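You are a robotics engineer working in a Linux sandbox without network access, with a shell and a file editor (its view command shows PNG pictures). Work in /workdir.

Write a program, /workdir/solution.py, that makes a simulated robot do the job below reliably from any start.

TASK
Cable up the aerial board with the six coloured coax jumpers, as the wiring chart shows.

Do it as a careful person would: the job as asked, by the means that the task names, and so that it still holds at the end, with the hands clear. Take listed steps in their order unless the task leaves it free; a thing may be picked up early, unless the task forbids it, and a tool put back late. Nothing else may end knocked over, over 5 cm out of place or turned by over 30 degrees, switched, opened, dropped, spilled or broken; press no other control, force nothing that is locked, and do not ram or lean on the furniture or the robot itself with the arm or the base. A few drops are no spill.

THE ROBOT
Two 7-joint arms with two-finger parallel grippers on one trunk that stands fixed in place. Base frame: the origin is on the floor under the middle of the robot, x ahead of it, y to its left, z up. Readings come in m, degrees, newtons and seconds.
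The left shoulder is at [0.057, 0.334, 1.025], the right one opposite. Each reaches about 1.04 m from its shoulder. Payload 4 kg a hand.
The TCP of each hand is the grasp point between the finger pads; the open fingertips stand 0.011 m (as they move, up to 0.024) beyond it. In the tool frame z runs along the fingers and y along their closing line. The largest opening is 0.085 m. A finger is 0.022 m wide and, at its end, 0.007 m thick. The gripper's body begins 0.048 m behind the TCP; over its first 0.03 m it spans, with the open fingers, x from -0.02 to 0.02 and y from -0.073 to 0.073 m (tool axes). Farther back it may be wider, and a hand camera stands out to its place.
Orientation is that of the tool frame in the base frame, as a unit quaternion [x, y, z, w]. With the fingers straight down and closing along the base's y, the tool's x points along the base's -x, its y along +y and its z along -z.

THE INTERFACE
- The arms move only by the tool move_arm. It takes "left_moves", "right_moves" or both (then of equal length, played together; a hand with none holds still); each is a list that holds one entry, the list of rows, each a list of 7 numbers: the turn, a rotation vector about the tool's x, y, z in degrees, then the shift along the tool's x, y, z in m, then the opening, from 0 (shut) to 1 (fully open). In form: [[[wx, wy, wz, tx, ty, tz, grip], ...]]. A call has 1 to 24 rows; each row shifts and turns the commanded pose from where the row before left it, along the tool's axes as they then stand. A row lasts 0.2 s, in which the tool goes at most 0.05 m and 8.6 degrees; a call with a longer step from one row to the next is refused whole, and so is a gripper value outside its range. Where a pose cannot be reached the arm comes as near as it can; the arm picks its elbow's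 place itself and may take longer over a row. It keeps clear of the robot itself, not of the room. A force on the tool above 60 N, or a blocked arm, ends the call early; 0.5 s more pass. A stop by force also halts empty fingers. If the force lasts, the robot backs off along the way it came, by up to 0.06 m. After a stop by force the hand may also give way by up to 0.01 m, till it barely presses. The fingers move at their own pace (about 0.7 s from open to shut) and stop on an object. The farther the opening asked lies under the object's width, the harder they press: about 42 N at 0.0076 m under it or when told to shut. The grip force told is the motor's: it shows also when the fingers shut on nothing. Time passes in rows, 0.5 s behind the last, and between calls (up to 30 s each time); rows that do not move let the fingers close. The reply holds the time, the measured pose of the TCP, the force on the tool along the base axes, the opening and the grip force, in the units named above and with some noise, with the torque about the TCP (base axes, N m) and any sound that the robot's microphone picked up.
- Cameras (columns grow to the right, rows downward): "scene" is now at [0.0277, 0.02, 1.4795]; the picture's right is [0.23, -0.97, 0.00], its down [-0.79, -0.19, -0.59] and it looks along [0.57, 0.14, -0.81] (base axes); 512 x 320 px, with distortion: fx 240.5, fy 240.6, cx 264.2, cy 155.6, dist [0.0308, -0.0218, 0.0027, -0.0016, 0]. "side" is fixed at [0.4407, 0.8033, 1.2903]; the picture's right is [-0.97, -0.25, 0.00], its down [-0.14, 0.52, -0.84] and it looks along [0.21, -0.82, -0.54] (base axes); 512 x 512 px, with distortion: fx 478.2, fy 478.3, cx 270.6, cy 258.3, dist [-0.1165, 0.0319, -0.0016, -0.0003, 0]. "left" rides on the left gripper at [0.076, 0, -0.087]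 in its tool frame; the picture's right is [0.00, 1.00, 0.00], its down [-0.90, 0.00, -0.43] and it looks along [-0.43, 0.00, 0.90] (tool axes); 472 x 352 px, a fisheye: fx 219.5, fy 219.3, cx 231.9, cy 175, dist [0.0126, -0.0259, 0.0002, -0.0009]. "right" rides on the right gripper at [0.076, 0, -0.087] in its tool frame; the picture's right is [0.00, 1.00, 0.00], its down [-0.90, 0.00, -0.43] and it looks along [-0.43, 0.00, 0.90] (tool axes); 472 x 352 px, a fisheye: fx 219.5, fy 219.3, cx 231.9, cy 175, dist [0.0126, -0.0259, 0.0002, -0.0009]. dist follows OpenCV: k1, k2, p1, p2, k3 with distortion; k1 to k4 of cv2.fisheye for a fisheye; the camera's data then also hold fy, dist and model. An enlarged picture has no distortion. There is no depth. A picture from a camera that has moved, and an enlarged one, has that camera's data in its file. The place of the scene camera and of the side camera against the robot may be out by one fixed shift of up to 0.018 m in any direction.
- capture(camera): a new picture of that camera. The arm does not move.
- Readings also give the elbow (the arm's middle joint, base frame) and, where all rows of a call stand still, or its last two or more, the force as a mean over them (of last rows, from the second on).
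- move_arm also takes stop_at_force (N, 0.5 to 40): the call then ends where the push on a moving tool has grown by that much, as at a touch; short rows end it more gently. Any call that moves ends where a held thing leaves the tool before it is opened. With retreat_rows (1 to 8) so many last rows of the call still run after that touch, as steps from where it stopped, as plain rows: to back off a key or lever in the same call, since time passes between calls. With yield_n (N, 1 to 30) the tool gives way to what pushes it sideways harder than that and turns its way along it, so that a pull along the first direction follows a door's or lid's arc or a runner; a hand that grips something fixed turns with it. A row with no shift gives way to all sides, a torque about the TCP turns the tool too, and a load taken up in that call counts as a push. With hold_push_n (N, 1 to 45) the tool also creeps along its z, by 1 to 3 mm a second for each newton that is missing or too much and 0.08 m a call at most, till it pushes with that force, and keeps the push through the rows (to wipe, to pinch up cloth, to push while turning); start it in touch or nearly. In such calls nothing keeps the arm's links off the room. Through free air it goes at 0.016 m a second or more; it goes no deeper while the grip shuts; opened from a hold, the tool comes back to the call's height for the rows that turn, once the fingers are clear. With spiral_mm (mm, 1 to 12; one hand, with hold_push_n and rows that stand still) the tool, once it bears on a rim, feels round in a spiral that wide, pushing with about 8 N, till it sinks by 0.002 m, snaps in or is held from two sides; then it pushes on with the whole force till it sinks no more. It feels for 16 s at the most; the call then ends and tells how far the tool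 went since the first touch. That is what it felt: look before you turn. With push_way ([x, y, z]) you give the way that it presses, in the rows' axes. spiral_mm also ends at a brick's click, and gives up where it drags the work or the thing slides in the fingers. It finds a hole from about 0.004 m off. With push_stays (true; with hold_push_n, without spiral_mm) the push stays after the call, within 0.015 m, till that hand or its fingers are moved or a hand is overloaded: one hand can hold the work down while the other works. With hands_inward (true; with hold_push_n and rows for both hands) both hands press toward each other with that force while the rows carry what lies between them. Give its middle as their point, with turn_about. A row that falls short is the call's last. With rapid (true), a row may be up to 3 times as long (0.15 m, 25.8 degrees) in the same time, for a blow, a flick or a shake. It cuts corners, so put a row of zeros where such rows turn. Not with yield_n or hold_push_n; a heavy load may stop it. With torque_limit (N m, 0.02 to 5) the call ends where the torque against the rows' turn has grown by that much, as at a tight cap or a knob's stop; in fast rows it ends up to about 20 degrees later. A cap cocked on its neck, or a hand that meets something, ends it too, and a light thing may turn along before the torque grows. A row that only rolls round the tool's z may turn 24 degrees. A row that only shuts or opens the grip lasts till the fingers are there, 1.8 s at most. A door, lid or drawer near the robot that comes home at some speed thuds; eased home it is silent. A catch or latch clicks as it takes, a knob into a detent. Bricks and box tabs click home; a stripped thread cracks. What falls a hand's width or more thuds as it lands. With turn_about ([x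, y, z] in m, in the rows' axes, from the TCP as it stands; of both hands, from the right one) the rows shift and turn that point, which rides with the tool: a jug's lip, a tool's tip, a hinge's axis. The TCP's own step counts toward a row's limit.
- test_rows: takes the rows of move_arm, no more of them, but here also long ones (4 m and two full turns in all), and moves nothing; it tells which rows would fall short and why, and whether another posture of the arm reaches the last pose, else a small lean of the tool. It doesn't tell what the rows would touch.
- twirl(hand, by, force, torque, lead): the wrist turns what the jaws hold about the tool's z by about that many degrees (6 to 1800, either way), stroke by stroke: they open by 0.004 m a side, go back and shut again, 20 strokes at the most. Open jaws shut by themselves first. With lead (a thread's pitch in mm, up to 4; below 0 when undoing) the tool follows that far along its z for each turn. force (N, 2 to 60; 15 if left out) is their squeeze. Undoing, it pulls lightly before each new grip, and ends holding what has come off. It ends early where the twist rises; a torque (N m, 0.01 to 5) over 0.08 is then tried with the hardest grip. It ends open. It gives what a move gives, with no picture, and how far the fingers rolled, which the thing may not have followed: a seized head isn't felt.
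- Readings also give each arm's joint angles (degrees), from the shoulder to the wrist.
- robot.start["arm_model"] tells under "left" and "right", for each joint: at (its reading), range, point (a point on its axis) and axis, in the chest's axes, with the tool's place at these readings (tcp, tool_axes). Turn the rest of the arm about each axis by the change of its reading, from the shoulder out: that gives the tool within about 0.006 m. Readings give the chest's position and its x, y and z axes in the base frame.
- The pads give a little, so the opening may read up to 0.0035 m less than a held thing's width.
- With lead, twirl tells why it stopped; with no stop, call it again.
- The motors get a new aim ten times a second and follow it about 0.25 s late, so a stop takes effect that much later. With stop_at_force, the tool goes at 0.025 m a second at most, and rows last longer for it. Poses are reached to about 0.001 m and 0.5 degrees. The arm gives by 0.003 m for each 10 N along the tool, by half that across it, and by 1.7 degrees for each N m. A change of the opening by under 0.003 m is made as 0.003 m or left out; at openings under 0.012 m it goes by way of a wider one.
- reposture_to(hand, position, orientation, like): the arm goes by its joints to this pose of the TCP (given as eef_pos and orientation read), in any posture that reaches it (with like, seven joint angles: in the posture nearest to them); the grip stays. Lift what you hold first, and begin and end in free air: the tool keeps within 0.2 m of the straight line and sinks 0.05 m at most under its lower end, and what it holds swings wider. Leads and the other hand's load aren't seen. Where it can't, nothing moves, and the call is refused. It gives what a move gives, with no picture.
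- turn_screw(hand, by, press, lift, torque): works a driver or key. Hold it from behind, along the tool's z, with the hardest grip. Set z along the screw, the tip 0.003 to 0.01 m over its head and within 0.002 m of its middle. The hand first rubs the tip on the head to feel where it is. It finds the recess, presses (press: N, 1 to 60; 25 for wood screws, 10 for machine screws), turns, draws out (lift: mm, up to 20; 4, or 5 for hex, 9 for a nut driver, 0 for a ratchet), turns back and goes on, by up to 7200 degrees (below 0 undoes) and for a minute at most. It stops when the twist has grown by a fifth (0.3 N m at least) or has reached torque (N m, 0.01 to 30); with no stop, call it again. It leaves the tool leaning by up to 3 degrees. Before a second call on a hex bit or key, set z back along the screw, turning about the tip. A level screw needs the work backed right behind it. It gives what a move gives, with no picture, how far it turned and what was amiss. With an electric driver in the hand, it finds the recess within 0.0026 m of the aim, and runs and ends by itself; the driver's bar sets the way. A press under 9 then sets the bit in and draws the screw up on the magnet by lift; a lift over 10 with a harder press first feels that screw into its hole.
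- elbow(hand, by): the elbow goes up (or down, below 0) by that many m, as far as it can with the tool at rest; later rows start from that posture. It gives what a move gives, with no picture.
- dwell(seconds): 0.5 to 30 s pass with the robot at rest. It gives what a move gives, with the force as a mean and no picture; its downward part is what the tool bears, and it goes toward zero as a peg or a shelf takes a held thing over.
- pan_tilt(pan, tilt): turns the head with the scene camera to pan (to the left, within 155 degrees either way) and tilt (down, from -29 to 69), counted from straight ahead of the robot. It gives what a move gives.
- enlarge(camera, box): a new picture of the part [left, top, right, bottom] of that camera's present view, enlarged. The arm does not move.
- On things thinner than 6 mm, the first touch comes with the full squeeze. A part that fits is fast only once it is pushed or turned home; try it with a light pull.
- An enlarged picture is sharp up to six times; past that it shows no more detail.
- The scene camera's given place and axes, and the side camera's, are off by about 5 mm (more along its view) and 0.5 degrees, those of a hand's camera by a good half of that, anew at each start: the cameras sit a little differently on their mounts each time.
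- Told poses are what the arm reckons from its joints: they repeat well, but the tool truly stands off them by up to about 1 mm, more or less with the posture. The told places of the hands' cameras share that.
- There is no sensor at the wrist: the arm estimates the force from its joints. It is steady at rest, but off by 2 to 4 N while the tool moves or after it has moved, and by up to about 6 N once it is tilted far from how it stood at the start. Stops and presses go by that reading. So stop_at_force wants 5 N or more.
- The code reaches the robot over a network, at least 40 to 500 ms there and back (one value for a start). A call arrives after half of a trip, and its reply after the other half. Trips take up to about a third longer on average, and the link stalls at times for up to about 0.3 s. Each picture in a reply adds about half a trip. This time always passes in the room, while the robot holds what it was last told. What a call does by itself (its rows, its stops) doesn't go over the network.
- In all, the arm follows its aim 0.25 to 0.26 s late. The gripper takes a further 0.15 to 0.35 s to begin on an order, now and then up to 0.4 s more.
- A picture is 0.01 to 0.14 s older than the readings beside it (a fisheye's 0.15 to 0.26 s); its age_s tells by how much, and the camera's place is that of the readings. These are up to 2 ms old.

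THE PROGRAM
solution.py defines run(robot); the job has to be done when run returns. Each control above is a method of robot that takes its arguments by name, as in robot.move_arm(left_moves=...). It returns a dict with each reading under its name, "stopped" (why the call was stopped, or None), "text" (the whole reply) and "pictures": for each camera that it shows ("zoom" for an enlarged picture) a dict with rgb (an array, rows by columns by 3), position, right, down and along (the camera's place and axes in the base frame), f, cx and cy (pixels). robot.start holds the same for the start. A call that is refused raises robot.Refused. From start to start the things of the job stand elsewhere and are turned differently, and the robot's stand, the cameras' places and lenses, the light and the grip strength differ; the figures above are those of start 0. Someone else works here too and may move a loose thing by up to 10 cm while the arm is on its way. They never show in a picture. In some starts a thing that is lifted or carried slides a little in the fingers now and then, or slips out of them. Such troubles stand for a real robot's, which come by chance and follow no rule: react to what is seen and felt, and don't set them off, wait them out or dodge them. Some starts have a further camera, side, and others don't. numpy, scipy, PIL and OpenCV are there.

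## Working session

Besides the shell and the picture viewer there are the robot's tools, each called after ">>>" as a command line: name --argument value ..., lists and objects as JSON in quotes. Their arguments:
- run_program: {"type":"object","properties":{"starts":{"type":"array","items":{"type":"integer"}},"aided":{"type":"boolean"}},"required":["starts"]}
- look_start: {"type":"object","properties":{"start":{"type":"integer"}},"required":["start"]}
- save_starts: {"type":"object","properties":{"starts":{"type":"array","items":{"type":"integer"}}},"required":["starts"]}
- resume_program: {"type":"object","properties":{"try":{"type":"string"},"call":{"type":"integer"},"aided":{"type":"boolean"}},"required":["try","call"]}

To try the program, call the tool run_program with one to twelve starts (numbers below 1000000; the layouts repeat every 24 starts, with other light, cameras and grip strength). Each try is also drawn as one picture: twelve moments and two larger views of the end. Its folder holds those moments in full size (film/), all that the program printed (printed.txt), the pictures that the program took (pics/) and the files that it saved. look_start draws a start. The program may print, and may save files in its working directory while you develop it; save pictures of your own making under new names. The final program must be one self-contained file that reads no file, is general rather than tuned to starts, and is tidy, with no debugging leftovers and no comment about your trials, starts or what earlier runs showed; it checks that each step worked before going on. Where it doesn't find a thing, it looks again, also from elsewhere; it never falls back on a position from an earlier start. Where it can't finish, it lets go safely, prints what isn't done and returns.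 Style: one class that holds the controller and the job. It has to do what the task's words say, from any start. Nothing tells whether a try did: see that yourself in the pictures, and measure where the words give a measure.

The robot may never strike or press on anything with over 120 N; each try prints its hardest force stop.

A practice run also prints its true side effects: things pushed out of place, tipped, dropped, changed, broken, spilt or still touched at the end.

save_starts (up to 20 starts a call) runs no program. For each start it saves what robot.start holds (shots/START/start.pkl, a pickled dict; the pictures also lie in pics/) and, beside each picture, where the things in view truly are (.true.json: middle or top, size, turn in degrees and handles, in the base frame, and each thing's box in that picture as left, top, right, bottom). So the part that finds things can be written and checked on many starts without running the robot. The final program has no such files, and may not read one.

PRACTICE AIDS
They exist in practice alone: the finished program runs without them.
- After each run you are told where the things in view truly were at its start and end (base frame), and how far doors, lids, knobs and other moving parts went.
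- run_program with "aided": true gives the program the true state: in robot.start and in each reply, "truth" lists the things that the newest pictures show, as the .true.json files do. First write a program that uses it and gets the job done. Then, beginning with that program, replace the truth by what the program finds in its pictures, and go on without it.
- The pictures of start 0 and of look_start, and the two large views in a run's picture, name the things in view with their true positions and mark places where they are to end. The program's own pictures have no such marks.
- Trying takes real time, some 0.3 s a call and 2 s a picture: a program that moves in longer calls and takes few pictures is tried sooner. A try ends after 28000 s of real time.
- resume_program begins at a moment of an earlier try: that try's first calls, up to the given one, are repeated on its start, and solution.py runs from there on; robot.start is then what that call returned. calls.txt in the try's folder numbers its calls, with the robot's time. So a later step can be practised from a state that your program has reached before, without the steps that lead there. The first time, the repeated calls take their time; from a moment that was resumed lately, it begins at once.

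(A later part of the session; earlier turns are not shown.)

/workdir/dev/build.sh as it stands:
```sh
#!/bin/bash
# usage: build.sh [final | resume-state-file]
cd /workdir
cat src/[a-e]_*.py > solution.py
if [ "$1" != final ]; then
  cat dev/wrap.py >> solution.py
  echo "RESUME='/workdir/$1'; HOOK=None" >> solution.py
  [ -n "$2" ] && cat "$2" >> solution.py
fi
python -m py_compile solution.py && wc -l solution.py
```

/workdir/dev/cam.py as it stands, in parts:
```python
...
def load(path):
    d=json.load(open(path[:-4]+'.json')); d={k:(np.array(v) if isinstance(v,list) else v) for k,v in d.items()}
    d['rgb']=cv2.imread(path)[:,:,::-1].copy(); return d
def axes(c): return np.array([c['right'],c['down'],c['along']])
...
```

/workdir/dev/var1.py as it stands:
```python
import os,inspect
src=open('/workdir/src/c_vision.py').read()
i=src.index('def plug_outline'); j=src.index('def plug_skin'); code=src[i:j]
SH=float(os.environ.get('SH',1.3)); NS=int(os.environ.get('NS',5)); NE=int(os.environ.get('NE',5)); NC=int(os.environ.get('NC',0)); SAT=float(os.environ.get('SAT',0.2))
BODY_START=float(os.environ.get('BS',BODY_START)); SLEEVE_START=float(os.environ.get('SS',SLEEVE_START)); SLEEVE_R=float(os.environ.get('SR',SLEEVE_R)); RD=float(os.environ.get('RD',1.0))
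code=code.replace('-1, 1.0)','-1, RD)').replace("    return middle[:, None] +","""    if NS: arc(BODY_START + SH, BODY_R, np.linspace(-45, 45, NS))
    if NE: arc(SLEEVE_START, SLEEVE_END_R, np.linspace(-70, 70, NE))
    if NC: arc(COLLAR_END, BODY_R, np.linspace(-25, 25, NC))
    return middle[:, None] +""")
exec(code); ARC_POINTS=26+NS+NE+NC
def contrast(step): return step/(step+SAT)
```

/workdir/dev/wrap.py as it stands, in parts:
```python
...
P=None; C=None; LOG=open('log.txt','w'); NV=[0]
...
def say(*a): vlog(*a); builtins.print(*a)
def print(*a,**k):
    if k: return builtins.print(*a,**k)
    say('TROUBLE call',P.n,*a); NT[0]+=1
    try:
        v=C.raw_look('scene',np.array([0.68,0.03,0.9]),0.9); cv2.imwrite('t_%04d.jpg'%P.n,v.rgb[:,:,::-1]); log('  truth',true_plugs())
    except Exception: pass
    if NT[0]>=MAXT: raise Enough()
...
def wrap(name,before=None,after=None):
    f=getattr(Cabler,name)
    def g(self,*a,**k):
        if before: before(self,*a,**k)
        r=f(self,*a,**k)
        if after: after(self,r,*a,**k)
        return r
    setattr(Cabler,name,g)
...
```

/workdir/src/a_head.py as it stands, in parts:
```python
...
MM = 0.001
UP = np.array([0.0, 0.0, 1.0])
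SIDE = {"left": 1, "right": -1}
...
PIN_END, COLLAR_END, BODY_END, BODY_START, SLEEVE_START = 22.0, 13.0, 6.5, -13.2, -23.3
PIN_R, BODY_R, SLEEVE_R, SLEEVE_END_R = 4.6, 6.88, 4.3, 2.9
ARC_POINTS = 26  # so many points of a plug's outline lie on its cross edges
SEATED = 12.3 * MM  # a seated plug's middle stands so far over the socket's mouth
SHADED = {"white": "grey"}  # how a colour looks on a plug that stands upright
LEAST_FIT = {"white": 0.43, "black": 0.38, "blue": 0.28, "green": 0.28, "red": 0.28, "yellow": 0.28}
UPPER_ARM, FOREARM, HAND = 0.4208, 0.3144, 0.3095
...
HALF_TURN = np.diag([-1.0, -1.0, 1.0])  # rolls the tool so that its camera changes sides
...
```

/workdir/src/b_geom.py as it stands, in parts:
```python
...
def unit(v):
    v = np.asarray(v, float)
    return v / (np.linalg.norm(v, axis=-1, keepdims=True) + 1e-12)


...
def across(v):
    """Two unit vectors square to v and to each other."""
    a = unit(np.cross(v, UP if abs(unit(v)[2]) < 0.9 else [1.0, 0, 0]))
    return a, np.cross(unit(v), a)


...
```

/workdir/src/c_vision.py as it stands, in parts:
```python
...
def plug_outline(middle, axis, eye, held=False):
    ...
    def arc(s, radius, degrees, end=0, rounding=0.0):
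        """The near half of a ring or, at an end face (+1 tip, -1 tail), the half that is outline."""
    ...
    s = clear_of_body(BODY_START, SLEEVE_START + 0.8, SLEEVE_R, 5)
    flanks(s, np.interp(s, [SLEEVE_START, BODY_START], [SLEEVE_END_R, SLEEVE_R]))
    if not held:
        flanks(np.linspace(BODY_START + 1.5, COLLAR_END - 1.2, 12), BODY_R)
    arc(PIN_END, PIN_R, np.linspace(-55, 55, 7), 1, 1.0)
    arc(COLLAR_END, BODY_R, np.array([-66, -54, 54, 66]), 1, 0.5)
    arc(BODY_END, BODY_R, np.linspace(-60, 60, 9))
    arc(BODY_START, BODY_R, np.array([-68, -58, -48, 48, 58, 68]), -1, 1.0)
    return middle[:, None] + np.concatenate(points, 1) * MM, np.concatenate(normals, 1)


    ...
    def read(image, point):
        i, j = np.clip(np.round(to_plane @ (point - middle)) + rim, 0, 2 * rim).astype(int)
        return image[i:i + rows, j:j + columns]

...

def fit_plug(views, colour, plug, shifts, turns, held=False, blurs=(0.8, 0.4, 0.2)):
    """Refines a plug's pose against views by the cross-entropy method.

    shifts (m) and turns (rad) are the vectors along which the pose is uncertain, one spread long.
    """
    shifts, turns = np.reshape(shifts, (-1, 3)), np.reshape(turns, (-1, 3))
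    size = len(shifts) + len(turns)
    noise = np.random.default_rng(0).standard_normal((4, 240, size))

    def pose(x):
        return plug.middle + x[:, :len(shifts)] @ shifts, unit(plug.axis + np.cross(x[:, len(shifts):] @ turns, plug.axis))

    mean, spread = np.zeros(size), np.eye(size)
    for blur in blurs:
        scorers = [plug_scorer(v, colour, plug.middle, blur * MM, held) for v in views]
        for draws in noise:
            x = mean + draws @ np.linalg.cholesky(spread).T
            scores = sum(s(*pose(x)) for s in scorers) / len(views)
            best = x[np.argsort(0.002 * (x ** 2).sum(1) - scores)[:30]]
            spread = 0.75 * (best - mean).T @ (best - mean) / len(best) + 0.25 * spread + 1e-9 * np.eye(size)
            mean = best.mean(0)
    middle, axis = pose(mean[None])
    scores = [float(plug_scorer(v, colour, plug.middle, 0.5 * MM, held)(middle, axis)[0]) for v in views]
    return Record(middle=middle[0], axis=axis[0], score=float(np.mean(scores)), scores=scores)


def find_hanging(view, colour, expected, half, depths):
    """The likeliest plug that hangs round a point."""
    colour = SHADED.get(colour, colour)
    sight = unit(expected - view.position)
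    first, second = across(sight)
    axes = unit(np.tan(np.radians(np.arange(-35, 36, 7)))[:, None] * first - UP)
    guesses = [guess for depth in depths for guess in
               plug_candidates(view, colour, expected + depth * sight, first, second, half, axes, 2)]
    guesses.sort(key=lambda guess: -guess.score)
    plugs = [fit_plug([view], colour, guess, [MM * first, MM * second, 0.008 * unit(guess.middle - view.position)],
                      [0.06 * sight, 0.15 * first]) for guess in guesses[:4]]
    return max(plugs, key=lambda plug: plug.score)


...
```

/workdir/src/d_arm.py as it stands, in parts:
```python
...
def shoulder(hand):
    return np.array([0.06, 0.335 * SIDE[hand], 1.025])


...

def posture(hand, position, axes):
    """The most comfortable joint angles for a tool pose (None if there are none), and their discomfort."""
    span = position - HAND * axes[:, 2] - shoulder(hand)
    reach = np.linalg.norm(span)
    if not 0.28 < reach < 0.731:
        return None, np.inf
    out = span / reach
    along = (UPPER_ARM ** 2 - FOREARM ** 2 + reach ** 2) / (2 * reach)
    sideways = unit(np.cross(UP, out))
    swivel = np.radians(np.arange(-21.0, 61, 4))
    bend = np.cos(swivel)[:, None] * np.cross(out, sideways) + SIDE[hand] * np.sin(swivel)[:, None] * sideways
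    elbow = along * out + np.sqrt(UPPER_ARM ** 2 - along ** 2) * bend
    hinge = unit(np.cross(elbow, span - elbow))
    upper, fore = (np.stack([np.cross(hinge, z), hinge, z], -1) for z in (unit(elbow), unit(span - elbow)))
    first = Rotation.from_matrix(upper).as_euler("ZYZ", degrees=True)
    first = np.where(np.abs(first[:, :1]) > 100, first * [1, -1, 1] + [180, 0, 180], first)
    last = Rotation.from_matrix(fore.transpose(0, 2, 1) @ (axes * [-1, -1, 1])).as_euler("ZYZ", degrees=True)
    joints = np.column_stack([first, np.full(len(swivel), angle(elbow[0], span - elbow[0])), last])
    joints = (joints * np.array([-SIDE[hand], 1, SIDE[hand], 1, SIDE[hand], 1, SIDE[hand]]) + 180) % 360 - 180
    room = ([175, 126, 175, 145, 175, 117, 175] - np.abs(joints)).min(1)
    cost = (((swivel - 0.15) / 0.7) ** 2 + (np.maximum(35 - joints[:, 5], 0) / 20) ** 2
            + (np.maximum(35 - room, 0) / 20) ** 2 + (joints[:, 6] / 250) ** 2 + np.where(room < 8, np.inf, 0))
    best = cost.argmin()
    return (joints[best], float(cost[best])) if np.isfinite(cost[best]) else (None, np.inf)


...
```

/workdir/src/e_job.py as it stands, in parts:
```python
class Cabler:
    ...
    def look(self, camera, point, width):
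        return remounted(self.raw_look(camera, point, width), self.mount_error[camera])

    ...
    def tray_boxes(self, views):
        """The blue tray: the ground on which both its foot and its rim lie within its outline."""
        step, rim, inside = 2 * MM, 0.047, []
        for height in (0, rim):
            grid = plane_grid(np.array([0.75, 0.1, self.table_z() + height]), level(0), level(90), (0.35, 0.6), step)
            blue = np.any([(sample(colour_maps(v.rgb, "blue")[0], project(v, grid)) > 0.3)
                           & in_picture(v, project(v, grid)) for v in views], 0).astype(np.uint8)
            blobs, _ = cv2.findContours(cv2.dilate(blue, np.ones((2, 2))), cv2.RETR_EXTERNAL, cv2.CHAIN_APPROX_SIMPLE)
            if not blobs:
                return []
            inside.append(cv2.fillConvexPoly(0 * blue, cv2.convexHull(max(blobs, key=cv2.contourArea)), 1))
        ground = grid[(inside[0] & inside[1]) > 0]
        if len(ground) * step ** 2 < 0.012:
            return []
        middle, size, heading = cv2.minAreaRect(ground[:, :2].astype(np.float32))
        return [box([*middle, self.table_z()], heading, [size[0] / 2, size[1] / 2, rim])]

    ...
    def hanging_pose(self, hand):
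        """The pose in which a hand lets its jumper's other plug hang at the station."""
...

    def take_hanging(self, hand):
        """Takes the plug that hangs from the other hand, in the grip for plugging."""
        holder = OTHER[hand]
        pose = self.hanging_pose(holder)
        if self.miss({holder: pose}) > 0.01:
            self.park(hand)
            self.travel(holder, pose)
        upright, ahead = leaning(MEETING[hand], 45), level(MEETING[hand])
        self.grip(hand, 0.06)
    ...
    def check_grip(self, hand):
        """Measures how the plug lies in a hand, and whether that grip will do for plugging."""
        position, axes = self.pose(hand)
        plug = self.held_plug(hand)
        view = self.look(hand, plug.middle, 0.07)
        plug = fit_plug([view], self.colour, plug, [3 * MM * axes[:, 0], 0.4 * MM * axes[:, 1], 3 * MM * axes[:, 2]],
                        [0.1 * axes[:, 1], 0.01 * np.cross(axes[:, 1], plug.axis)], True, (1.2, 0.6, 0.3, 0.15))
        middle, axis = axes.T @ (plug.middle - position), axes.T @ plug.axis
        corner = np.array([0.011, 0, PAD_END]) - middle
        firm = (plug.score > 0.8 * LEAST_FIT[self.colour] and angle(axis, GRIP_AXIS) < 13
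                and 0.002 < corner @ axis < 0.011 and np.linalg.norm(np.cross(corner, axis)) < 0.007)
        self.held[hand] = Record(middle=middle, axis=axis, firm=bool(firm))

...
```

View /workdir/v/m.png

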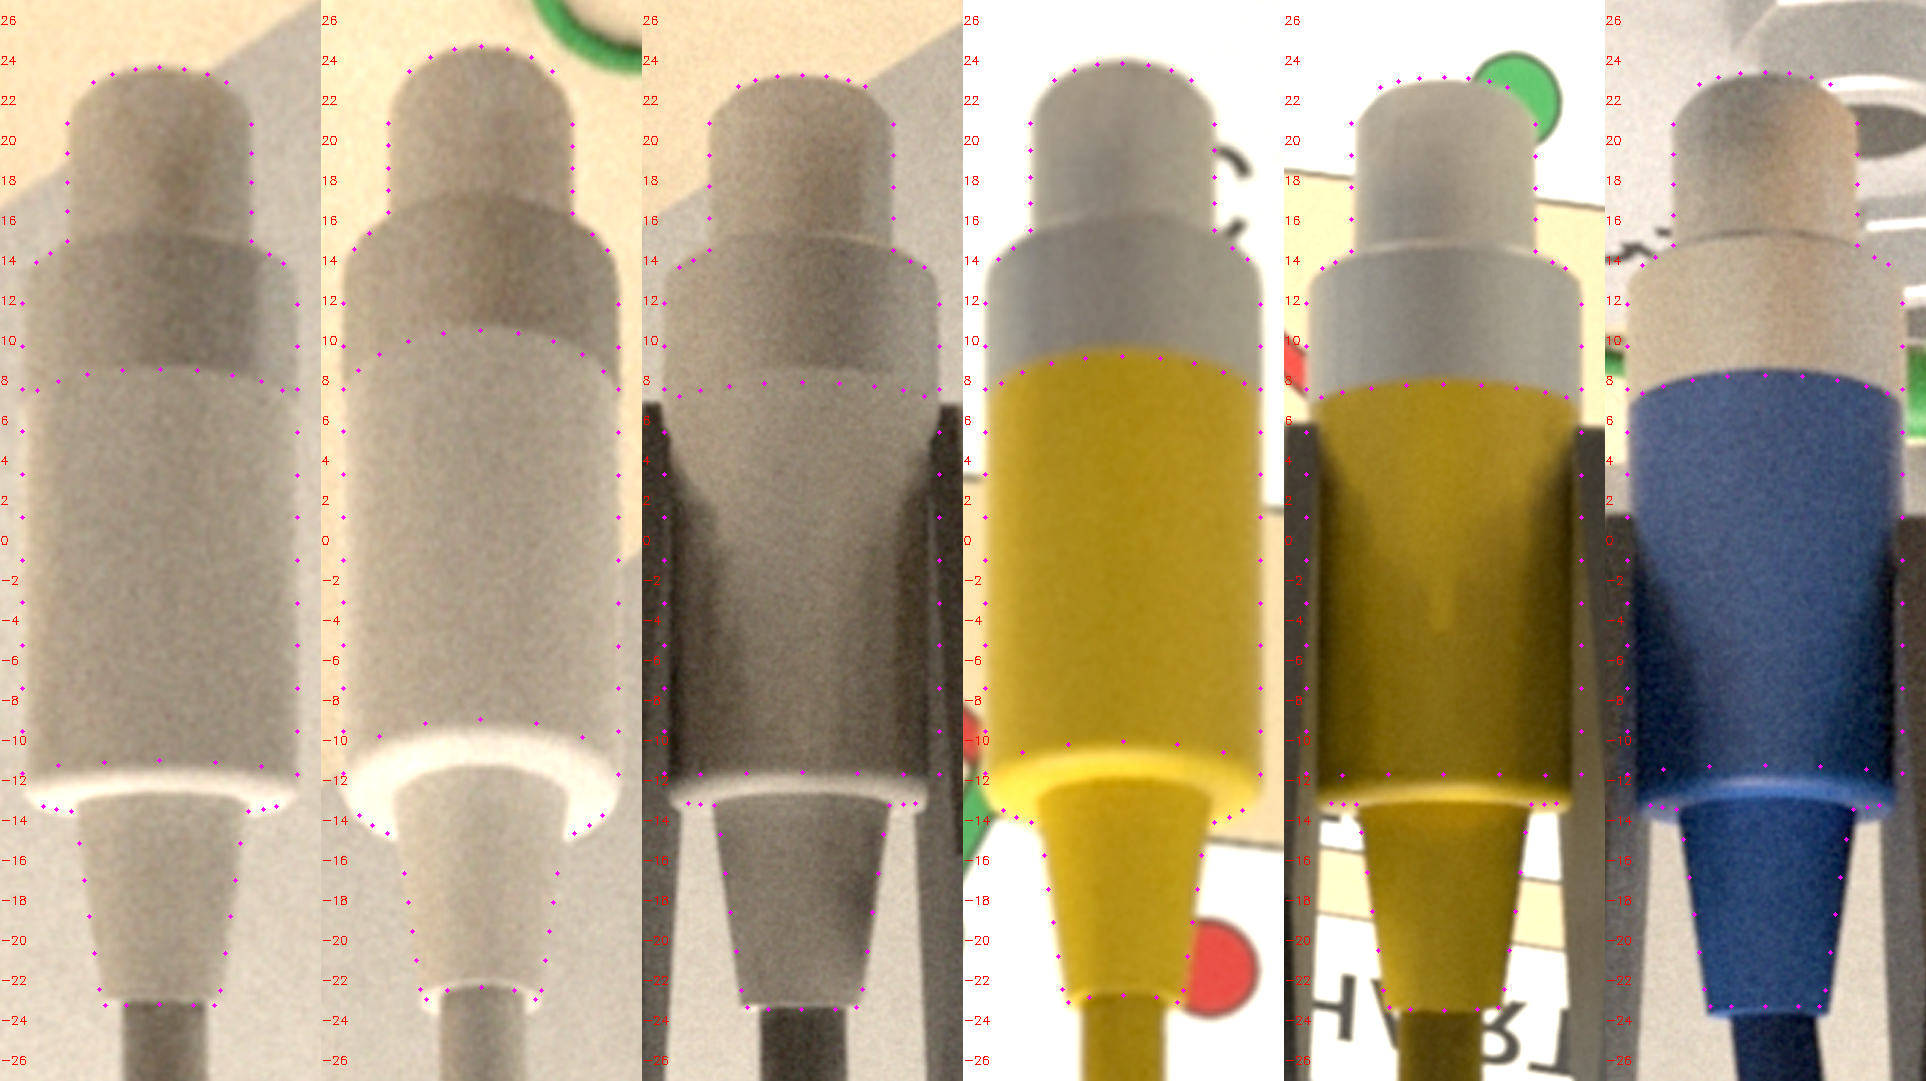

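```bash
cd /workdir && sed -i 's/    if NC: arc/    if NR: arc(BODY_START, SLEEVE_R, np.linspace(-60, 60, NR))\n    if NC: arc/; s/ARC_POINTS=26+NS+NE+NC/ARC_POINTS=26+NS+NE+NC+NR/; s/^SH=/NR=int(os.environ.get("NR",0)); BODY_END=float(os.environ.get("BE",BODY_END)); SH=/' dev/var1.py; t(){ env $1 python dev/t_fit.py '013*,014*,017*' dev/var1.py > /tmp/a.txt & env $2 python dev/t_fit.py '013*,014*,017*' dev/var1.py > /tmp/b.txt; wait; echo $1; cat /tmp/a.txt; echo $2; cat /tmp/b.txt; }; t "SH=0.9 NR=4 NS=4 NE=4 BE=6.7" "SH=0.9 NR=4 NS=4 NE=4 BE=6.7 SAT=0.1 NC=3"
```

```text
SH=0.9 NR=4 NS=4 NE=4 BE=6.7
('blue', 'far') 2 depth 17.2+-12.9 max 30.1 across max 1.1 tilt 5.7+-1.7 score 0.53-0.56
('blue', 'held') 5 depth 0.5+-1.5 max 2.2 across max 1.3 tilt 0.3+-3.9 score 0.30-0.42
('blue', 'in') 1 depth 0.2+-0.0 max 0.2 across max 1.1 tilt 0.1+-0.0 score 0.69-0.69
('blue', 'near') 5 depth 0.4+-0.7 max 1.8 across max 1.3 tilt 1.4+-2.4 score 0.59-0.73
('white', 'far') 7 depth 3.5+-10.1 max 23.1 across max 1.4 tilt 1.4+-2.3 score 0.34-0.43
('white', 'held') 7 depth 0.8+-1.6 max 2.8 across max 1.1 tilt 0.2+-0.3 score 0.30-0.33
('white', 'in') 7 depth 1.1+-2.0 max 3.2 across max 1.5 tilt 0.3+-0.6 score 0.45-0.49
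('white', 'near') 7 depth -2.4+-0.5 max 3.2 across max 1.4 tilt -0.1+-0.3 score 0.43-0.49
('yellow', 'far') 2 depth 12.0+-10.6 max 22.6 across max 1.2 tilt 8.4+-3.8 score 0.52-0.56
('yellow', 'held') 3 depth 0.1+-0.6 max 1.0 across max 0.7 tilt 2.1+-1.1 score 0.42-0.56
('yellow', 'in') 1 depth 0.1+-0.0 max 0.1 across max 0.4 tilt 0.0+-0.0 score 0.73-0.73
('yellow', 'near') 5 depth 0.3+-0.9 max 1.4 across max 1.0 tilt 1.1+-1.3 score 0.60-0.71
SH=0.9 NR=4 NS=4 NE=4 BE=6.7 SAT=0.1 NC=3
('blue', 'far') 2 depth 17.4+-14.3 max 31.6 across max 1.0 tilt 5.8+-1.4 score 0.58-0.62
('blue', 'held') 5 depth 0.9+-1.4 max 2.5 across max 1.1 tilt 1.2+-3.3 score 0.30-0.41
('blue', 'in') 1 depth 0.3+-0.0 max 0.3 across max 1.1 tilt 0.1+-0.0 score 0.74-0.74
('blue', 'near') 5 depth 0.6+-0.8 max 2.1 across max 1.3 tilt 1.5+-2.4 score 0.63-0.77
('white', 'far') 7 depth 7.5+-11.5 max 23.9 across max 1.3 tilt 2.2+-2.7 score 0.41-0.49
('white', 'held') 7 depth 0.7+-1.5 max 2.7 across max 1.3 tilt 0.3+-0.3 score 0.29-0.34
('white', 'in') 7 depth 1.0+-2.0 max 3.2 across max 1.5 tilt 0.4+-0.5 score 0.52-0.57
('white', 'near') 7 depth -2.2+-0.7 max 3.3 across max 1.5 tilt -0.1+-0.3 score 0.52-0.57
('yellow', 'far') 2 depth 11.9+-10.7 max 22.6 across max 1.2 tilt 4.9+-0.2 score 0.56-0.62
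('yellow', 'held') 3 depth 0.8+-1.0 max 2.2 across max 0.6 tilt 2.5+-1.5 score 0.42-0.56
('yellow', 'in') 1 depth 0.0+-0.0 max 0.0 across max 0.5 tilt 0.0+-0.0 score 0.78-0.78
('yellow', 'near') 5 depth 0.3+-1.1 max 1.6 across max 1.0 tilt 1.1+-1.3 score 0.64-0.76
```

```bash
cd /workdir && cat >> dev/var1.py <<'E'
STEP=float(os.environ.get('STEP',0.02))
def sharpen(view,colour,plug,shifts,turns,held):
    ray=plug.middle-view.position
    tries=[fit_plug([view],colour,Record(middle=plug.middle+k*STEP*ray,axis=plug.axis),[*shifts,0.3*STEP*ray],turns,held,(0.35,0.2)) for k in range(-4,3)]
    if os.environ.get('V'): print(colour,held,np.round([(t.middle-plug.middle)@unit(ray)*1000 for t in tries],1),np.round([t.score for t in tries],3))
    return max(tries,key=lambda p:p.score)
_fh,_fg=fit_held,find_hanging
def fit_held(view,colour,plug,axes):
    p=_fh(view,colour,plug,axes); ray=unit(p.middle-view.position); y=axes[:,1]
    return sharpen(view,SHADED.get(colour,colour),p,[0.2*MM*y,0.6*MM*np.cross(y,ray)],[0.06*y],True)
def find_hanging(view,colour,*a):
    p=_fg(view,colour,*a); ray=unit(p.middle-view.position); a,b=across(ray)
    return sharpen(view,SHADED.get(colour,colour),p,[0.3*MM*a,0.6*MM*b],[0.01*ray,0.06*a],False)
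s=src[src.index('def fit_plug'):src.index('def find_hanging')].replace('0.5 * MM, held','float(os.environ.get("FB",0.3)) * MM, held'); exec(s)
E
t(){ env $1 python dev/t_fit.py '013*,014*,017*' dev/var1.py > /tmp/a.txt & env $2 python dev/t_fit.py '013*,014*,017*' dev/var1.py > /tmp/b.txt; wait; echo $1; cat /tmp/a.txt; echo $2; cat /tmp/b.txt; }; time t "SH=0.9 NR=4 NS=4 NE=4 BE=6.7" "SH=0.9 NR=4 NS=4 NE=4 BE=6.7 SAT=0.1 NC=3"
```

```text
SH=0.9 NR=4 NS=4 NE=4 BE=6.7
('blue', 'far') 2 depth 17.0+-13.0 max 30.0 across max 1.1 tilt 5.8+-1.7 score 0.45-0.54
('blue', 'held') 5 depth 0.8+-2.1 max 3.6 across max 1.3 tilt 0.6+-3.9 score 0.32-0.44
('blue', 'in') 1 depth 0.7+-0.0 max 0.7 across max 1.1 tilt 0.3+-0.0 score 0.68-0.68
('blue', 'near') 5 depth 1.2+-1.0 max 2.8 across max 1.3 tilt 1.4+-2.5 score 0.57-0.73
('white', 'far') 7 depth 7.5+-11.2 max 23.1 across max 1.4 tilt 2.4+-2.9 score 0.32-0.39
('white', 'held') 7 depth -2.8+-1.0 max 4.3 across max 1.4 tilt -0.1+-0.5 score 0.27-0.33
('white', 'in') 7 depth -1.5+-1.2 max 2.7 across max 1.6 tilt -0.2+-0.3 score 0.40-0.45
('white', 'near') 7 depth -2.4+-0.5 max 3.2 across max 1.5 tilt -0.2+-0.3 score 0.41-0.45
('yellow', 'far') 2 depth 12.0+-10.4 max 22.5 across max 1.2 tilt 9.2+-4.3 score 0.43-0.53
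('yellow', 'held') 3 depth 0.0+-0.3 max 0.4 across max 0.8 tilt 2.4+-1.3 score 0.42-0.58
('yellow', 'in') 1 depth -0.2+-0.0 max 0.2 across max 0.4 tilt 0.1+-0.0 score 0.69-0.69
('yellow', 'near') 5 depth 0.3+-1.0 max 1.5 across max 1.0 tilt 1.1+-1.3 score 0.56-0.70
SH=0.9 NR=4 NS=4 NE=4 BE=6.7 SAT=0.1 NC=3
('blue', 'far') 2 depth 17.3+-14.2 max 31.4 across max 1.0 tilt 6.0+-1.3 score 0.53-0.60
('blue', 'held') 5 depth 2.1+-1.3 max 3.9 across max 1.1 tilt 1.5+-3.6 score 0.33-0.45
('blue', 'in') 1 depth 0.8+-0.0 max 0.8 across max 1.1 tilt 0.3+-0.0 score 0.74-0.74
('blue', 'near') 5 depth 0.9+-0.8 max 2.2 across max 1.3 tilt 1.3+-2.4 score 0.62-0.78
('white', 'far') 7 depth 8.3+-10.4 max 23.2 across max 1.4 tilt 2.4+-2.7 score 0.38-0.45
('white', 'held') 7 depth -2.4+-1.2 max 4.5 across max 1.4 tilt -0.1+-0.5 score 0.28-0.34
('white', 'in') 7 depth -1.5+-1.2 max 2.7 across max 1.6 tilt -0.1+-0.3 score 0.49-0.54
('white', 'near') 7 depth -2.5+-0.9 max 4.3 across max 1.5 tilt -0.1+-0.3 score 0.49-0.54
('yellow', 'far') 2 depth 11.8+-10.6 max 22.4 across max 1.2 tilt 5.0+-0.3 score 0.48-0.60
('yellow', 'held') 3 depth 0.3+-0.5 max 0.9 across max 0.7 tilt 3.2+-2.4 score 0.43-0.59
('yellow', 'in') 1 depth 0.3+-0.0 max 0.3 across max 0.5 tilt -0.2+-0.0 score 0.75-0.75
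('yellow', 'near') 5 depth -0.1+-1.7 max 2.9 across max 1.1 tilt 0.7+-1.3 score 0.60-0.76
real	0m45.970s
user	1m20.129s
sys	0m10.196s
```

View /workdir/v/m.png

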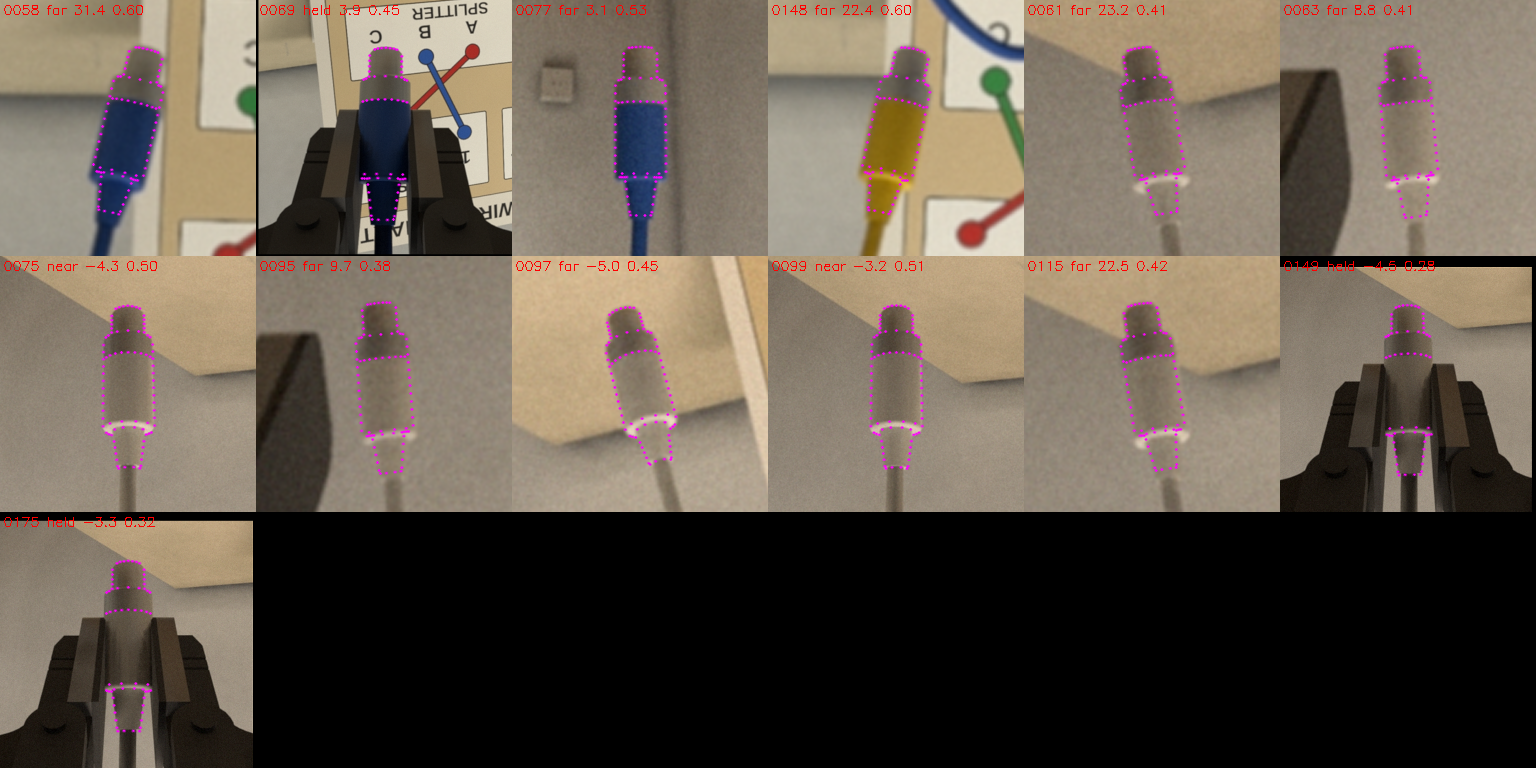

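```bash
cd /workdir && python - <<'E'
def sub(path,a,b):
    s=open(path).read(); assert s.count(a)==1,(path,a,s.count(a)); open(path,'w').write(s.replace(a,b))
sub('src/c_vision.py','''    return middle[:, None] + np.concatenate(points, 1) * MM''','''    arc(BODY_START + 1.2, BODY_R, np.linspace(-45, 45, 5))
    arc(SLEEVE_START, SLEEVE_END_R, np.linspace(-70, 70, 5))
    return middle[:, None] + np.concatenate(points, 1) * MM''')
sub('src/a_head.py','ARC_POINTS = 26','ARC_POINTS = 36')
s=open('src/e_job.py').read()
i=s.index('        sight = unit(expected - view.position)'); j=s.index('    def take_hanging')
s=s[:i]+'''        plug = find_hanging(view, self.colour, expected, half, depths)
        return plug if plug.score > 0.28 else None

'''+s[j:]
i=s.index('        view = self.look(hand, plug.middle, 0.07)'); j=s.index('        middle, axis = axes.T @ (plug.middle - position), axes.T @ plug.axis')
s=s[:i]+'''        plug = fit_held(self.look(hand, plug.middle, 0.07), self.colour, plug, axes)
'''+s[j:]
s=s.replace('plug.score > 0.8 * LEAST_FIT[self.colour] and','plug.score > 0.17 and')
open('src/e_job.py','w').write(s)
E
python dev/t_fit.py '013*,014*,017*' > /tmp/a.txt & python dev/t_scene.py > /tmp/b.txt; wait; cat /tmp/a.txt; grep white /tmp/b.txt | cut -c1-250
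cat > dev/hook1.py <<'E'
def HOOK(C):
    hand='left'; pose=C.hanging_pose(hand); j,c=posture(hand,*pose); say(C.now['left_joint angles'],np.round(j),c,pose)
    def go(p,R,like):
        try:
            kw={} if like is None else dict(like=list(map(float,like)))
            t=P.clock
            C.now=C.robot.reposture_to(hand=hand,position=p.tolist(),orientation=Rotation.from_matrix(R).as_quat().tolist(),**kw); say('ok',P.clock-t,C.now['left_joint angles']); return True
        except P.Refused as e: say('refused',e)
    p0,R0=C.pose(hand)
    go(*pose,j) or go(pose[0]+0.05*UP,pose[1],j) or go(pose[0]-0.05*UP,pose[1],j) or go(*pose,None)
E
dev/build.sh runs/017_start5/s_0054.pkl dev/hook1.py
```

```text
('blue', 'far') 2 depth 14.0+-11.1 max 25.1 across max 1.1 tilt 5.0+-0.8 score 0.51-0.55
('blue', 'held') 5 depth 0.0+-1.7 max 2.4 across max 1.3 tilt -0.1+-3.1 score 0.28-0.43
('blue', 'in') 1 depth -0.3+-0.0 max 0.3 across max 1.1 tilt 0.0+-0.0 score 0.66-0.66
('blue', 'near') 5 depth 0.2+-0.8 max 1.5 across max 1.3 tilt 1.4+-2.5 score 0.58-0.72
('white', 'far') 7 depth -3.8+-4.7 max 7.6 across max 1.2 tilt 0.3+-0.8 score 0.33-0.43
('white', 'held') 7 depth -1.3+-0.6 max 2.5 across max 1.5 tilt 0.4+-0.5 score 0.25-0.30
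('white', 'in') 7 depth -1.0+-1.7 max 2.8 across max 1.5 tilt -0.2+-0.4 score 0.42-0.46
('white', 'near') 7 depth -2.8+-0.7 max 3.9 across max 1.4 tilt -0.2+-0.4 score 0.43-0.47
('yellow', 'far') 2 depth 1.7+-2.2 max 3.9 across max 1.7 tilt 3.5+-2.4 score 0.50-0.56
('yellow', 'held') 3 depth -0.3+-0.3 max 0.7 across max 0.7 tilt 2.7+-2.0 score 0.42-0.55
('yellow', 'in') 1 depth -0.2+-0.0 max 0.2 across max 0.4 tilt 0.2+-0.0 score 0.71-0.71
('yellow', 'near') 5 depth 0.7+-0.4 max 1.2 across max 1.0 tilt 1.4+-1.5 score 0.59-0.69
    white 0.51/0.52 0.53/0.32 0.51/0.29 | yellow 0.51/0.39 0.51/0.39 | blue 0.49/0.49 0.45/0.49 | black 0.60/0.53 0.55/0.53 0.40/0.30 | green 0.52/0.43 0.51/0.41 0.24/0.20 | red 0.62/0.55 0.62/0.54 0.24/0.20 2.6s
    white 0.52/0.49 0.53/0.47 0.50/0.31 | yellow 0.47/0.33 0.43/0.29 | blue 0.56/0.43 0.53/0.41 0.29/0.13 | black 0.61/0.58 0.64/0.58 0.47/0.17 | green 0.55/0.39 0.55/0.37 | red 0.67/0.54 0.66/0.51 0.21/0.19 2.4s
    white 0.56/0.52 0.57/0.51 0.53/0.31 | yellow 0.45/0.38 0.54/0.38 | blue 0.59/0.47 0.59/0.45 0.32/0.17 | black 0.68/0.62 0.71/0.59 0.51/0.19 | green 0.57/0.42 0.55/0.40 | red 0.69/0.61 0.67/0.58 2.4s
    white 0.56/0.51 0.56/0.50 0.53/0.36 | yellow 0.54/0.45 0.52/0.42 | blue 0.55/0.49 0.57/0.47 0.27/0.15 | black 0.67/0.65 0.63/0.65 | green 0.53/0.45 0.55/0.44 0.23/0.20 | red 0.68/0.63 0.67/0.59 0.23/0.20 2.6s
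    white 0.59/0.59 0.58/0.57 0.61/0.42 | yellow 0.55/0.53 0.52/0.49 | blue 0.52/0.49 0.56/0.48 | black 0.72/0.65 0.63/0.62 | green 0.50/0.46 0.52/0.45 | red 0.71/0.63 0.70/0.62 0.23/0.22 2.6s
    white 0.54/0.56 0.56/0.55 0.53/0.32 | yellow 0.23/0.42 0.51/0.42 0.22/0.21 | blue 0.60/0.49 0.45/0.47 | black 0.60/0.55 0.55/0.54 | green 0.42/0.47 0.56/0.45 | red 0.73/0.68 0.71/0.66 2.5s
    white 0.53/0.52 0.56/0.51 0.52/0.34 | yellow 0.34/0.44 0.50/0.41 | blue 0.51/0.51 0.55/0.51 | black 0.64/0.66 0.67/0.64 0.49/0.17 | green 0.57/0.46 0.57/0.45 0.21/0.20 | red 0.67/0.63 0.67/0.61 2.5s
    white 0.55/0.55 0.53/0.52 0.51/0.30 | yellow 0.55/0.45 0.54/0.42 0.22/0.19 | blue 0.61/0.47 0.62/0.47 0.28/0.14 | black 0.59/0.56 0.58/0.54 0.40/0.24 | green 0.53/0.39 0.55/0.39 0.22/0.19 | red 0.72/0.62 0.70/0.59 0.20/0.19 2.3s
    white 0.52/0.48 0.50/0.47 0.50/0.37 | yellow 0.50/0.35 0.45/0.33 | blue 0.56/0.44 0.56/0.43 0.27/0.11 | black 0.56/0.57 0.67/0.56 | green 0.45/0.37 0.46/0.34 0.21/0.19 | red 0.64/0.58 0.64/0.56 2.3s
    white 0.58/0.53 0.56/0.52 0.54/0.35 | yellow 0.48/0.42 0.35/0.40 | blue 0.57/0.47 0.50/0.46 | black 0.57/0.62 0.64/0.61 | green 0.48/0.39 0.48/0.39 0.23/0.19 | red 0.61/0.62 0.63/0.60 2.4s
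    white 0.54/0.50 0.55/0.49 0.59/0.31 | yellow 0.56/0.45 0.56/0.45 0.20/0.18 | blue 0.59/0.54 0.57/0.50 | black 0.61/0.55 0.63/0.55 | green 0.51/0.42 0.50/0.41 0.20/0.18 | red 0.59/0.52 0.61/0.52 0.21/0.16 2.3s
    white 0.57/0.55 0.52/0.49 0.50/0.35 | yellow 0.50/0.34 0.51/0.33 | blue 0.55/0.46 0.56/0.46 0.32/0.18 | black 0.65/0.55 0.63/0.54 | green 0.51/0.40 0.52/0.39 0.30/0.19 | red 0.67/0.58 0.62/0.53 0.20/0.18 2.2s
1183 solution.py
```

>>> resume_program --try "017_start5" --call 54 --aided true

```text
start 5: the program ran to its end; ended at 112 s after 4 calls; force stops 0; side effects: white jumper a is still touched; picture: runs/018_start5/film.png
truly, at the start (base frame, m): black coax jumper middle [0.584, 0.357, 0.743]; black coax plug middle [0.672, 0.365, 0.747], turned -77.0 degrees; black coax plug middle [0.664, 0.318, 0.747], turned 77.0 degrees; white coax jumper middle [0.841, 0.095, 0.743]; white coax plug middle [0.869, 0.011, 0.747], turned 92.0 degrees; white coax plug middle [0.821, 0.008, 0.747], turned 2.0 degrees; yellow coax jumper middle [0.848, 0.33, 0.743]; yellow coax plug middle [0.768, 0.289, 0.747], turned -81.0 degrees; yellow coax plug middle [0.759, 0.336, 0.747], turned -80.0 degrees; red coax jumper middle [0.58, -0.193, 0.743]; red coax plug middle [0.669, -0.187, 0.747], turned -100.0 degrees; red coax plug middle [0.659, -0.234, 0.747], turned -101.0 degrees; blue coax jumper middle [0.854, 0.101, 0.744]; blue coax plug middle [0.803, 0.174, 0.747], turned -78.0 degrees; blue coax plug middle [0.848, 0.19, 0.747], turned -161.0 degrees; green coax jumper middle [0.886, -0.197, 0.743]
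truly, at the end (base frame, m): black coax jumper middle [0.584, 0.357, 0.743]; black coax plug middle [0.672, 0.365, 0.747], turned -77.0 degrees; black coax plug middle [0.664, 0.318, 0.747], turned 77.0 degrees; white coax jumper middle [0.66, 0.028, 1.115]; white coax plug middle [0.589, 0.033, 1.137], turned -22.0 degrees; white coax plug middle [0.669, 0.055, 0.983], turned -110.0 degrees; yellow coax jumper middle [0.848, 0.33, 0.743]; yellow coax plug middle [0.768, 0.289, 0.747], turned -81.0 degrees; yellow coax plug middle [0.759, 0.336, 0.747], turned -80.0 degrees; red coax jumper middle [0.58, -0.193, 0.743]; red coax plug middle [0.669, -0.187, 0.747], turned -100.0 degrees; red coax plug middle [0.659, -0.234, 0.747], turned -101.0 degrees; blue coax jumper middle [0.84, 0.1, 0.743]; blue coax plug middle [0.809, 0.182, 0.747], turned 4.0 degrees; blue coax plug middle [0.85, 0.189, 0.747], turned -173.0 degrees; green coax jumper middle [0.886, -0.197, 0.743]
[3.6, 47.4, -10.5, 38.6, -37.5, 51.5, -81.7] [ -0.  10. -30.  93.  -4.  34.  13.] 0.006566797027653402 (array([0.5725, 0.0449, 1.1574]), array([[ 0.5572, -0.6157,  0.5572],
       [-0.4353, -0.788 , -0.4353],
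       [ 0.7071,  0.    , -0.7071]]))
refused it found no way there; nothing moved
refused it found no way there; nothing moved
refused it found no way there; nothing moved
~~~~^^^
  File "solution.py", line 1183, in HOOK
    go(*pose,j) or go(pose[0]+0.05*UP,pose[1],j) or go(pose[0]-0.05*UP,pose[1],j) or go(*pose,None)
                                                                                     ~~^^^^^^^^^^^^
  File "solution.py", line 1180, in go
    C.now=C.robot.reposture_to(hand=hand,position=p.tolist(),orientation=Rotation.from_matrix(R).as_quat().tolist(),**kw); say('ok',P.clock-t,C.now['left_joint angles']); return True
          ~~~~~~~~~~~~~~~~~~~~^^^^^^^^^^^^^^^^^^^^^^^^^^^^^^^^^^^^^^^^^^^^^^^^^^^^^^^^^^^^^^^^^^^^^^^^^^^^^^^^^^^^^^^^^^^
  File "solution.py", line 1088, in g
    if k=='reposture_to': vlog('   reposture',kw['hand'],np.round(kw['position'],3),np.round(kw['like']),np.round(rep[kw['hand']+'_joint angles']))
                                                                                             ~~^^^^^^^^
KeyError: 'like'

end: calls 55 clock 112.3 seated 0
```

```bash
cd /workdir && cat > dev/t4.py <<'E'
exec(open('/workdir/dev/lib.py').read())
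def fk(hand,j):
    a=np.array(j)*[-SIDE[hand],1,SIDE[hand],1,SIDE[hand],1,SIDE[hand]]
    U=Rotation.from_euler('ZYZ',a[:3],degrees=True); F=U*Rotation.from_euler('Y',a[3],degrees=True); T=F*Rotation.from_euler('ZYZ',a[4:],degrees=True)
    return shoulder(hand)+U.apply(UP)*UPPER_ARM+F.apply(UP)*FOREARM+T.apply(UP)*HAND,T.as_matrix()@HALF_TURN,shoulder(hand)+U.apply(UP)*UPPER_ARM
a=np.array([3.6, 47.4, -10.5, 38.6, -37.5, 51.5, -81.7]); b=np.array([ -0. , 10., -30. , 93.,  -4.,  34. , 13.])
for t in np.linspace(0,1,6): print(*[np.round(x,3).ravel() for x in fk('left',a+(b-a)*t)])
d=pickle.load(open('shots/0/start.pkl','rb')); print(d['arm_model']['left'])
E
python dev/t4.py; tail -5 runs/018_start5/calls.txt
```

```text
[0.849 0.055 1.179] [ 0.294  0.778  0.555  0.72   0.202 -0.664 -0.629  0.595 -0.501] [0.369 0.316 1.31 ]
[0.805 0.053 1.185] [ 0.548  0.63   0.55   0.77  -0.122 -0.627 -0.328  0.767 -0.552] [0.33  0.321 1.348]
[0.753 0.048 1.186] [ 0.748  0.381  0.544  0.663 -0.465 -0.587  0.03   0.799 -0.6  ] [0.286 0.326 1.38 ]
[0.694 0.043 1.183] [ 0.84   0.049  0.54   0.391 -0.744 -0.541  0.376  0.666 -0.644] [0.238 0.331 1.406]
[0.633 0.041 1.173] [ 0.779 -0.311  0.545 -0.005 -0.872 -0.49   0.627  0.379 -0.681] [0.186 0.333 1.426]
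[0.571 0.044 1.157] [ 0.555 -0.617  0.558 -0.439 -0.787 -0.433  0.706 -0.004 -0.708] [0.133 0.335 1.439]
{'at': [-33.43, 19.41, -54.82, 83.61, 15.8, 85.13, 158.92], 'range': [[-175.0, 175.0], [-126.0, 126.0], [-175.0, 175.0], [2.0, 145.0], [-175.0, 175.0], [-117.0, 117.0], [-175.0, 175.0]], 'point': [[0.06, 0.33, -0.1284], [0.057, 0.3345, 0.0], [0.1119, 0.3783, 0.1984], [0.1681, 0.4111, 0.3986], [0.3597, 0.3303, 0.3825], [0.4581, 0.292, 0.3735], [0.4579, 0.2918, 0.2061]], 'axis': [[0.0, 0.0, -1.0], [-0.551, 0.8345, 0.0], [0.2773, 0.1831, 0.9432], [0.3258, 0.9056, -0.2716], [0.9291, -0.3599, -0.0853], [0.3612, 0.9325, -0.0004], [-0.0004, -0.0002, -1.0]], 'slides': [False, False, False, False, False, False, False], 'tcp': [0.4579, 0.2918, 0.064], 'tool_axes': [[-1.0, 0.0015, 0.0004], [0.0015, 1.0, -0.0002], [-0.0004, -0.0002, -1.0]]}
51 97.1 s move_arm
52 99.1 s move_arm
53 100.5 s move_arm
54 104.9 s move_arm
55 112.3 s reposture_to
```

View /workdir/runs/018_start5/film/11_112s.png

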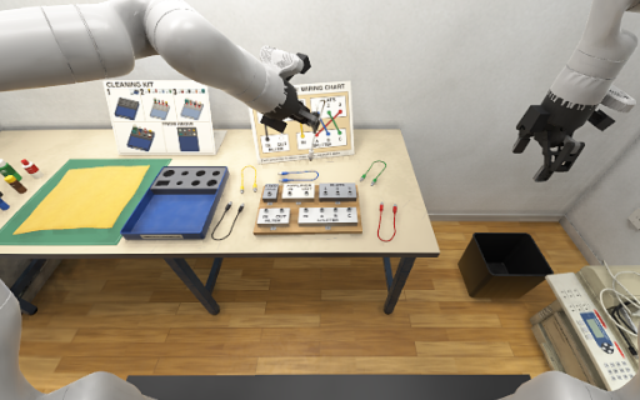

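```bash
cd /workdir && python - <<'E'
def sub(path,a,b):
    s=open(path).read(); assert s.count(a)==1,(path,a,s.count(a)); open(path,'w').write(s.replace(a,b))
sub('src/d_arm.py','''def posture(hand, position, axes):
    """The most comfortable joint angles for a tool pose (None if there are none), and their discomfort."""''','''def postures(hand, position, axes):
    """(discomfort, joint angles) of the arm's postures for a tool pose, the most comfortable first."""''')
sub('src/d_arm.py','        return None, np.inf\n','        return []\n')
sub('src/d_arm.py','''    best = cost.argmin()
    return (joints[best], float(cost[best])) if np.isfinite(cost[best]) else (None, np.inf)''','''    return [(float(cost[k]), joints[k]) for k in np.argsort(cost) if room[k] > 8]''')
sub('src/d_arm.py',' + np.where(room < 8, np.inf, 0))',')')
sub('dev/wrap.py',"np.round(kw['like'])","np.round(kw.get('like',0))")
E
cat > dev/hook1.py <<'E'
def HOOK(C):
    hand='left'; pose=C.hanging_pose(hand); j0=C.now['left_joint angles']
    def go(p,R,like):
        try:
            kw={} if like is None else dict(like=list(map(float,like)))
            t=P.clock
            C.now=C.robot.reposture_to(hand=hand,position=p.tolist(),orientation=Rotation.from_matrix(R).as_quat().tolist(),**kw); say('ok',np.round(like),round(P.clock-t,1),C.now['left_joint angles']); return True
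        except P.Refused as e: say('refused',np.round(like))
    p0,R0=C.pose(hand)
    for c,j in postures(hand,*pose)[:14]:
        if go(*pose,j): go(p0,R0,j0)
E
dev/build.sh runs/017_start5/s_0054.pkl dev/hook1.py
```

```text
1183 solution.py
```

>>> resume_program --try "017_start5" --call 54

```text
start 5: the program ran to its end; ended at 164 s after 18 calls; force stops 0; side effects: white jumper a is still touched; picture: runs/019_start5/film.png
truly, at the start (base frame, m): black coax jumper middle [0.584, 0.357, 0.743]; black coax plug middle [0.672, 0.365, 0.747], turned -77.0 degrees; black coax plug middle [0.664, 0.318, 0.747], turned 77.0 degrees; white coax jumper middle [0.841, 0.095, 0.743]; white coax plug middle [0.869, 0.011, 0.747], turned 92.0 degrees; white coax plug middle [0.821, 0.008, 0.747], turned 2.0 degrees; yellow coax jumper middle [0.848, 0.33, 0.743]; yellow coax plug middle [0.768, 0.289, 0.747], turned -81.0 degrees; yellow coax plug middle [0.759, 0.336, 0.747], turned -80.0 degrees; red coax jumper middle [0.58, -0.193, 0.743]; red coax plug middle [0.669, -0.187, 0.747], turned -100.0 degrees; red coax plug middle [0.659, -0.234, 0.747], turned -101.0 degrees; blue coax jumper middle [0.854, 0.101, 0.744]; blue coax plug middle [0.803, 0.174, 0.747], turned -78.0 degrees; blue coax plug middle [0.848, 0.19, 0.747], turned -161.0 degrees; green coax jumper middle [0.886, -0.197, 0.743]
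truly, at the end (base frame, m): black coax jumper middle [0.584, 0.357, 0.743]; black coax plug middle [0.672, 0.365, 0.747], turned -77.0 degrees; black coax plug middle [0.664, 0.318, 0.747], turned 77.0 degrees; white coax jumper middle [0.869, 0.084, 1.053]; white coax plug middle [0.864, 0.03, 1.165], turned -19.0 degrees; white coax plug middle [0.836, 0.077, 0.91], turned -57.0 degrees; yellow coax jumper middle [0.848, 0.33, 0.743]; yellow coax plug middle [0.768, 0.289, 0.747], turned -81.0 degrees; yellow coax plug middle [0.759, 0.336, 0.747], turned -80.0 degrees; red coax jumper middle [0.58, -0.193, 0.743]; red coax plug middle [0.669, -0.187, 0.747], turned -100.0 degrees; red coax plug middle [0.659, -0.234, 0.747], turned -101.0 degrees; blue coax jumper middle [0.847, 0.101, 0.743]; blue coax plug middle [0.804, 0.179, 0.747], turned 14.0 degrees; blue coax plug middle [0.85, 0.191, 0.747], turned -169.0 degrees; green coax jumper middle [0.886, -0.197, 0.743]
refused [ -0.  10. -30.  93.  -4.  34.  13.]
refused [-11.  12. -44.  93.   3.  34.   8.]
refused [ 13.   9. -14.  93. -11.  35.  19.]
refused [-18.  13. -54.  93.  10.  34.   2.]
refused [ 28.   9.   5.  93. -18.  35.  25.]
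refused [-23.  16. -62.  93.  17.  35.  -4.]
refused [ 43.  10.  22.  93. -25.  37.  30.]
ok [-27.  18. -69.  93.  23.  36.  -9.] 9.7 [-24.6, 18.7, -65.1, 91.5, 22.4, 36.1, -7.2]
ok [  4.  48. -10.  38. -38.  52. -82.] 7.9 [3.4, 47.5, -11.1, 38.6, -37.2, 51.3, -81.8]
refused [ 55.  11.  37.  93. -31.  38.  35.]
ok [-29.  20. -74.  93.  29.  38. -14.] 7.5 [-26.6, 20.7, -69.8, 91.4, 27.6, 37.3, -11.3]
ok [  4.  48. -10.  38. -38.  52. -82.] 7.1 [3.6, 47.7, -10.5, 38.0, -37.4, 52.0, -81.7]
refused [ 64.  13.  49.  93. -37.  40.  39.]
ok [-31.  23. -79.  93.  35.  39. -18.] 6.8 [-28.4, 23.2, -74.6, 91.4, 33.7, 38.9, -15.9]
ok [  4.  48. -10.  38. -38.  52. -82.] 6.6 [3.6, 47.6, -10.4, 38.1, -37.5, 51.8, -81.9]
refused [ 70.  15.  58.  93. -42.  42.  43.]
ok [-32.  25. -83.  93.  41.  41. -22.] 6.6 [-29.7, 25.1, -78.2, 91.5, 38.0, 39.9, -18.9]
ok [  4.  48. -10.  38. -38.  52. -82.] 6.5 [3.2, 47.6, -11.8, 38.2, -36.2, 51.4, -82.1]
end: calls 62 clock 163.7 seated 0
```

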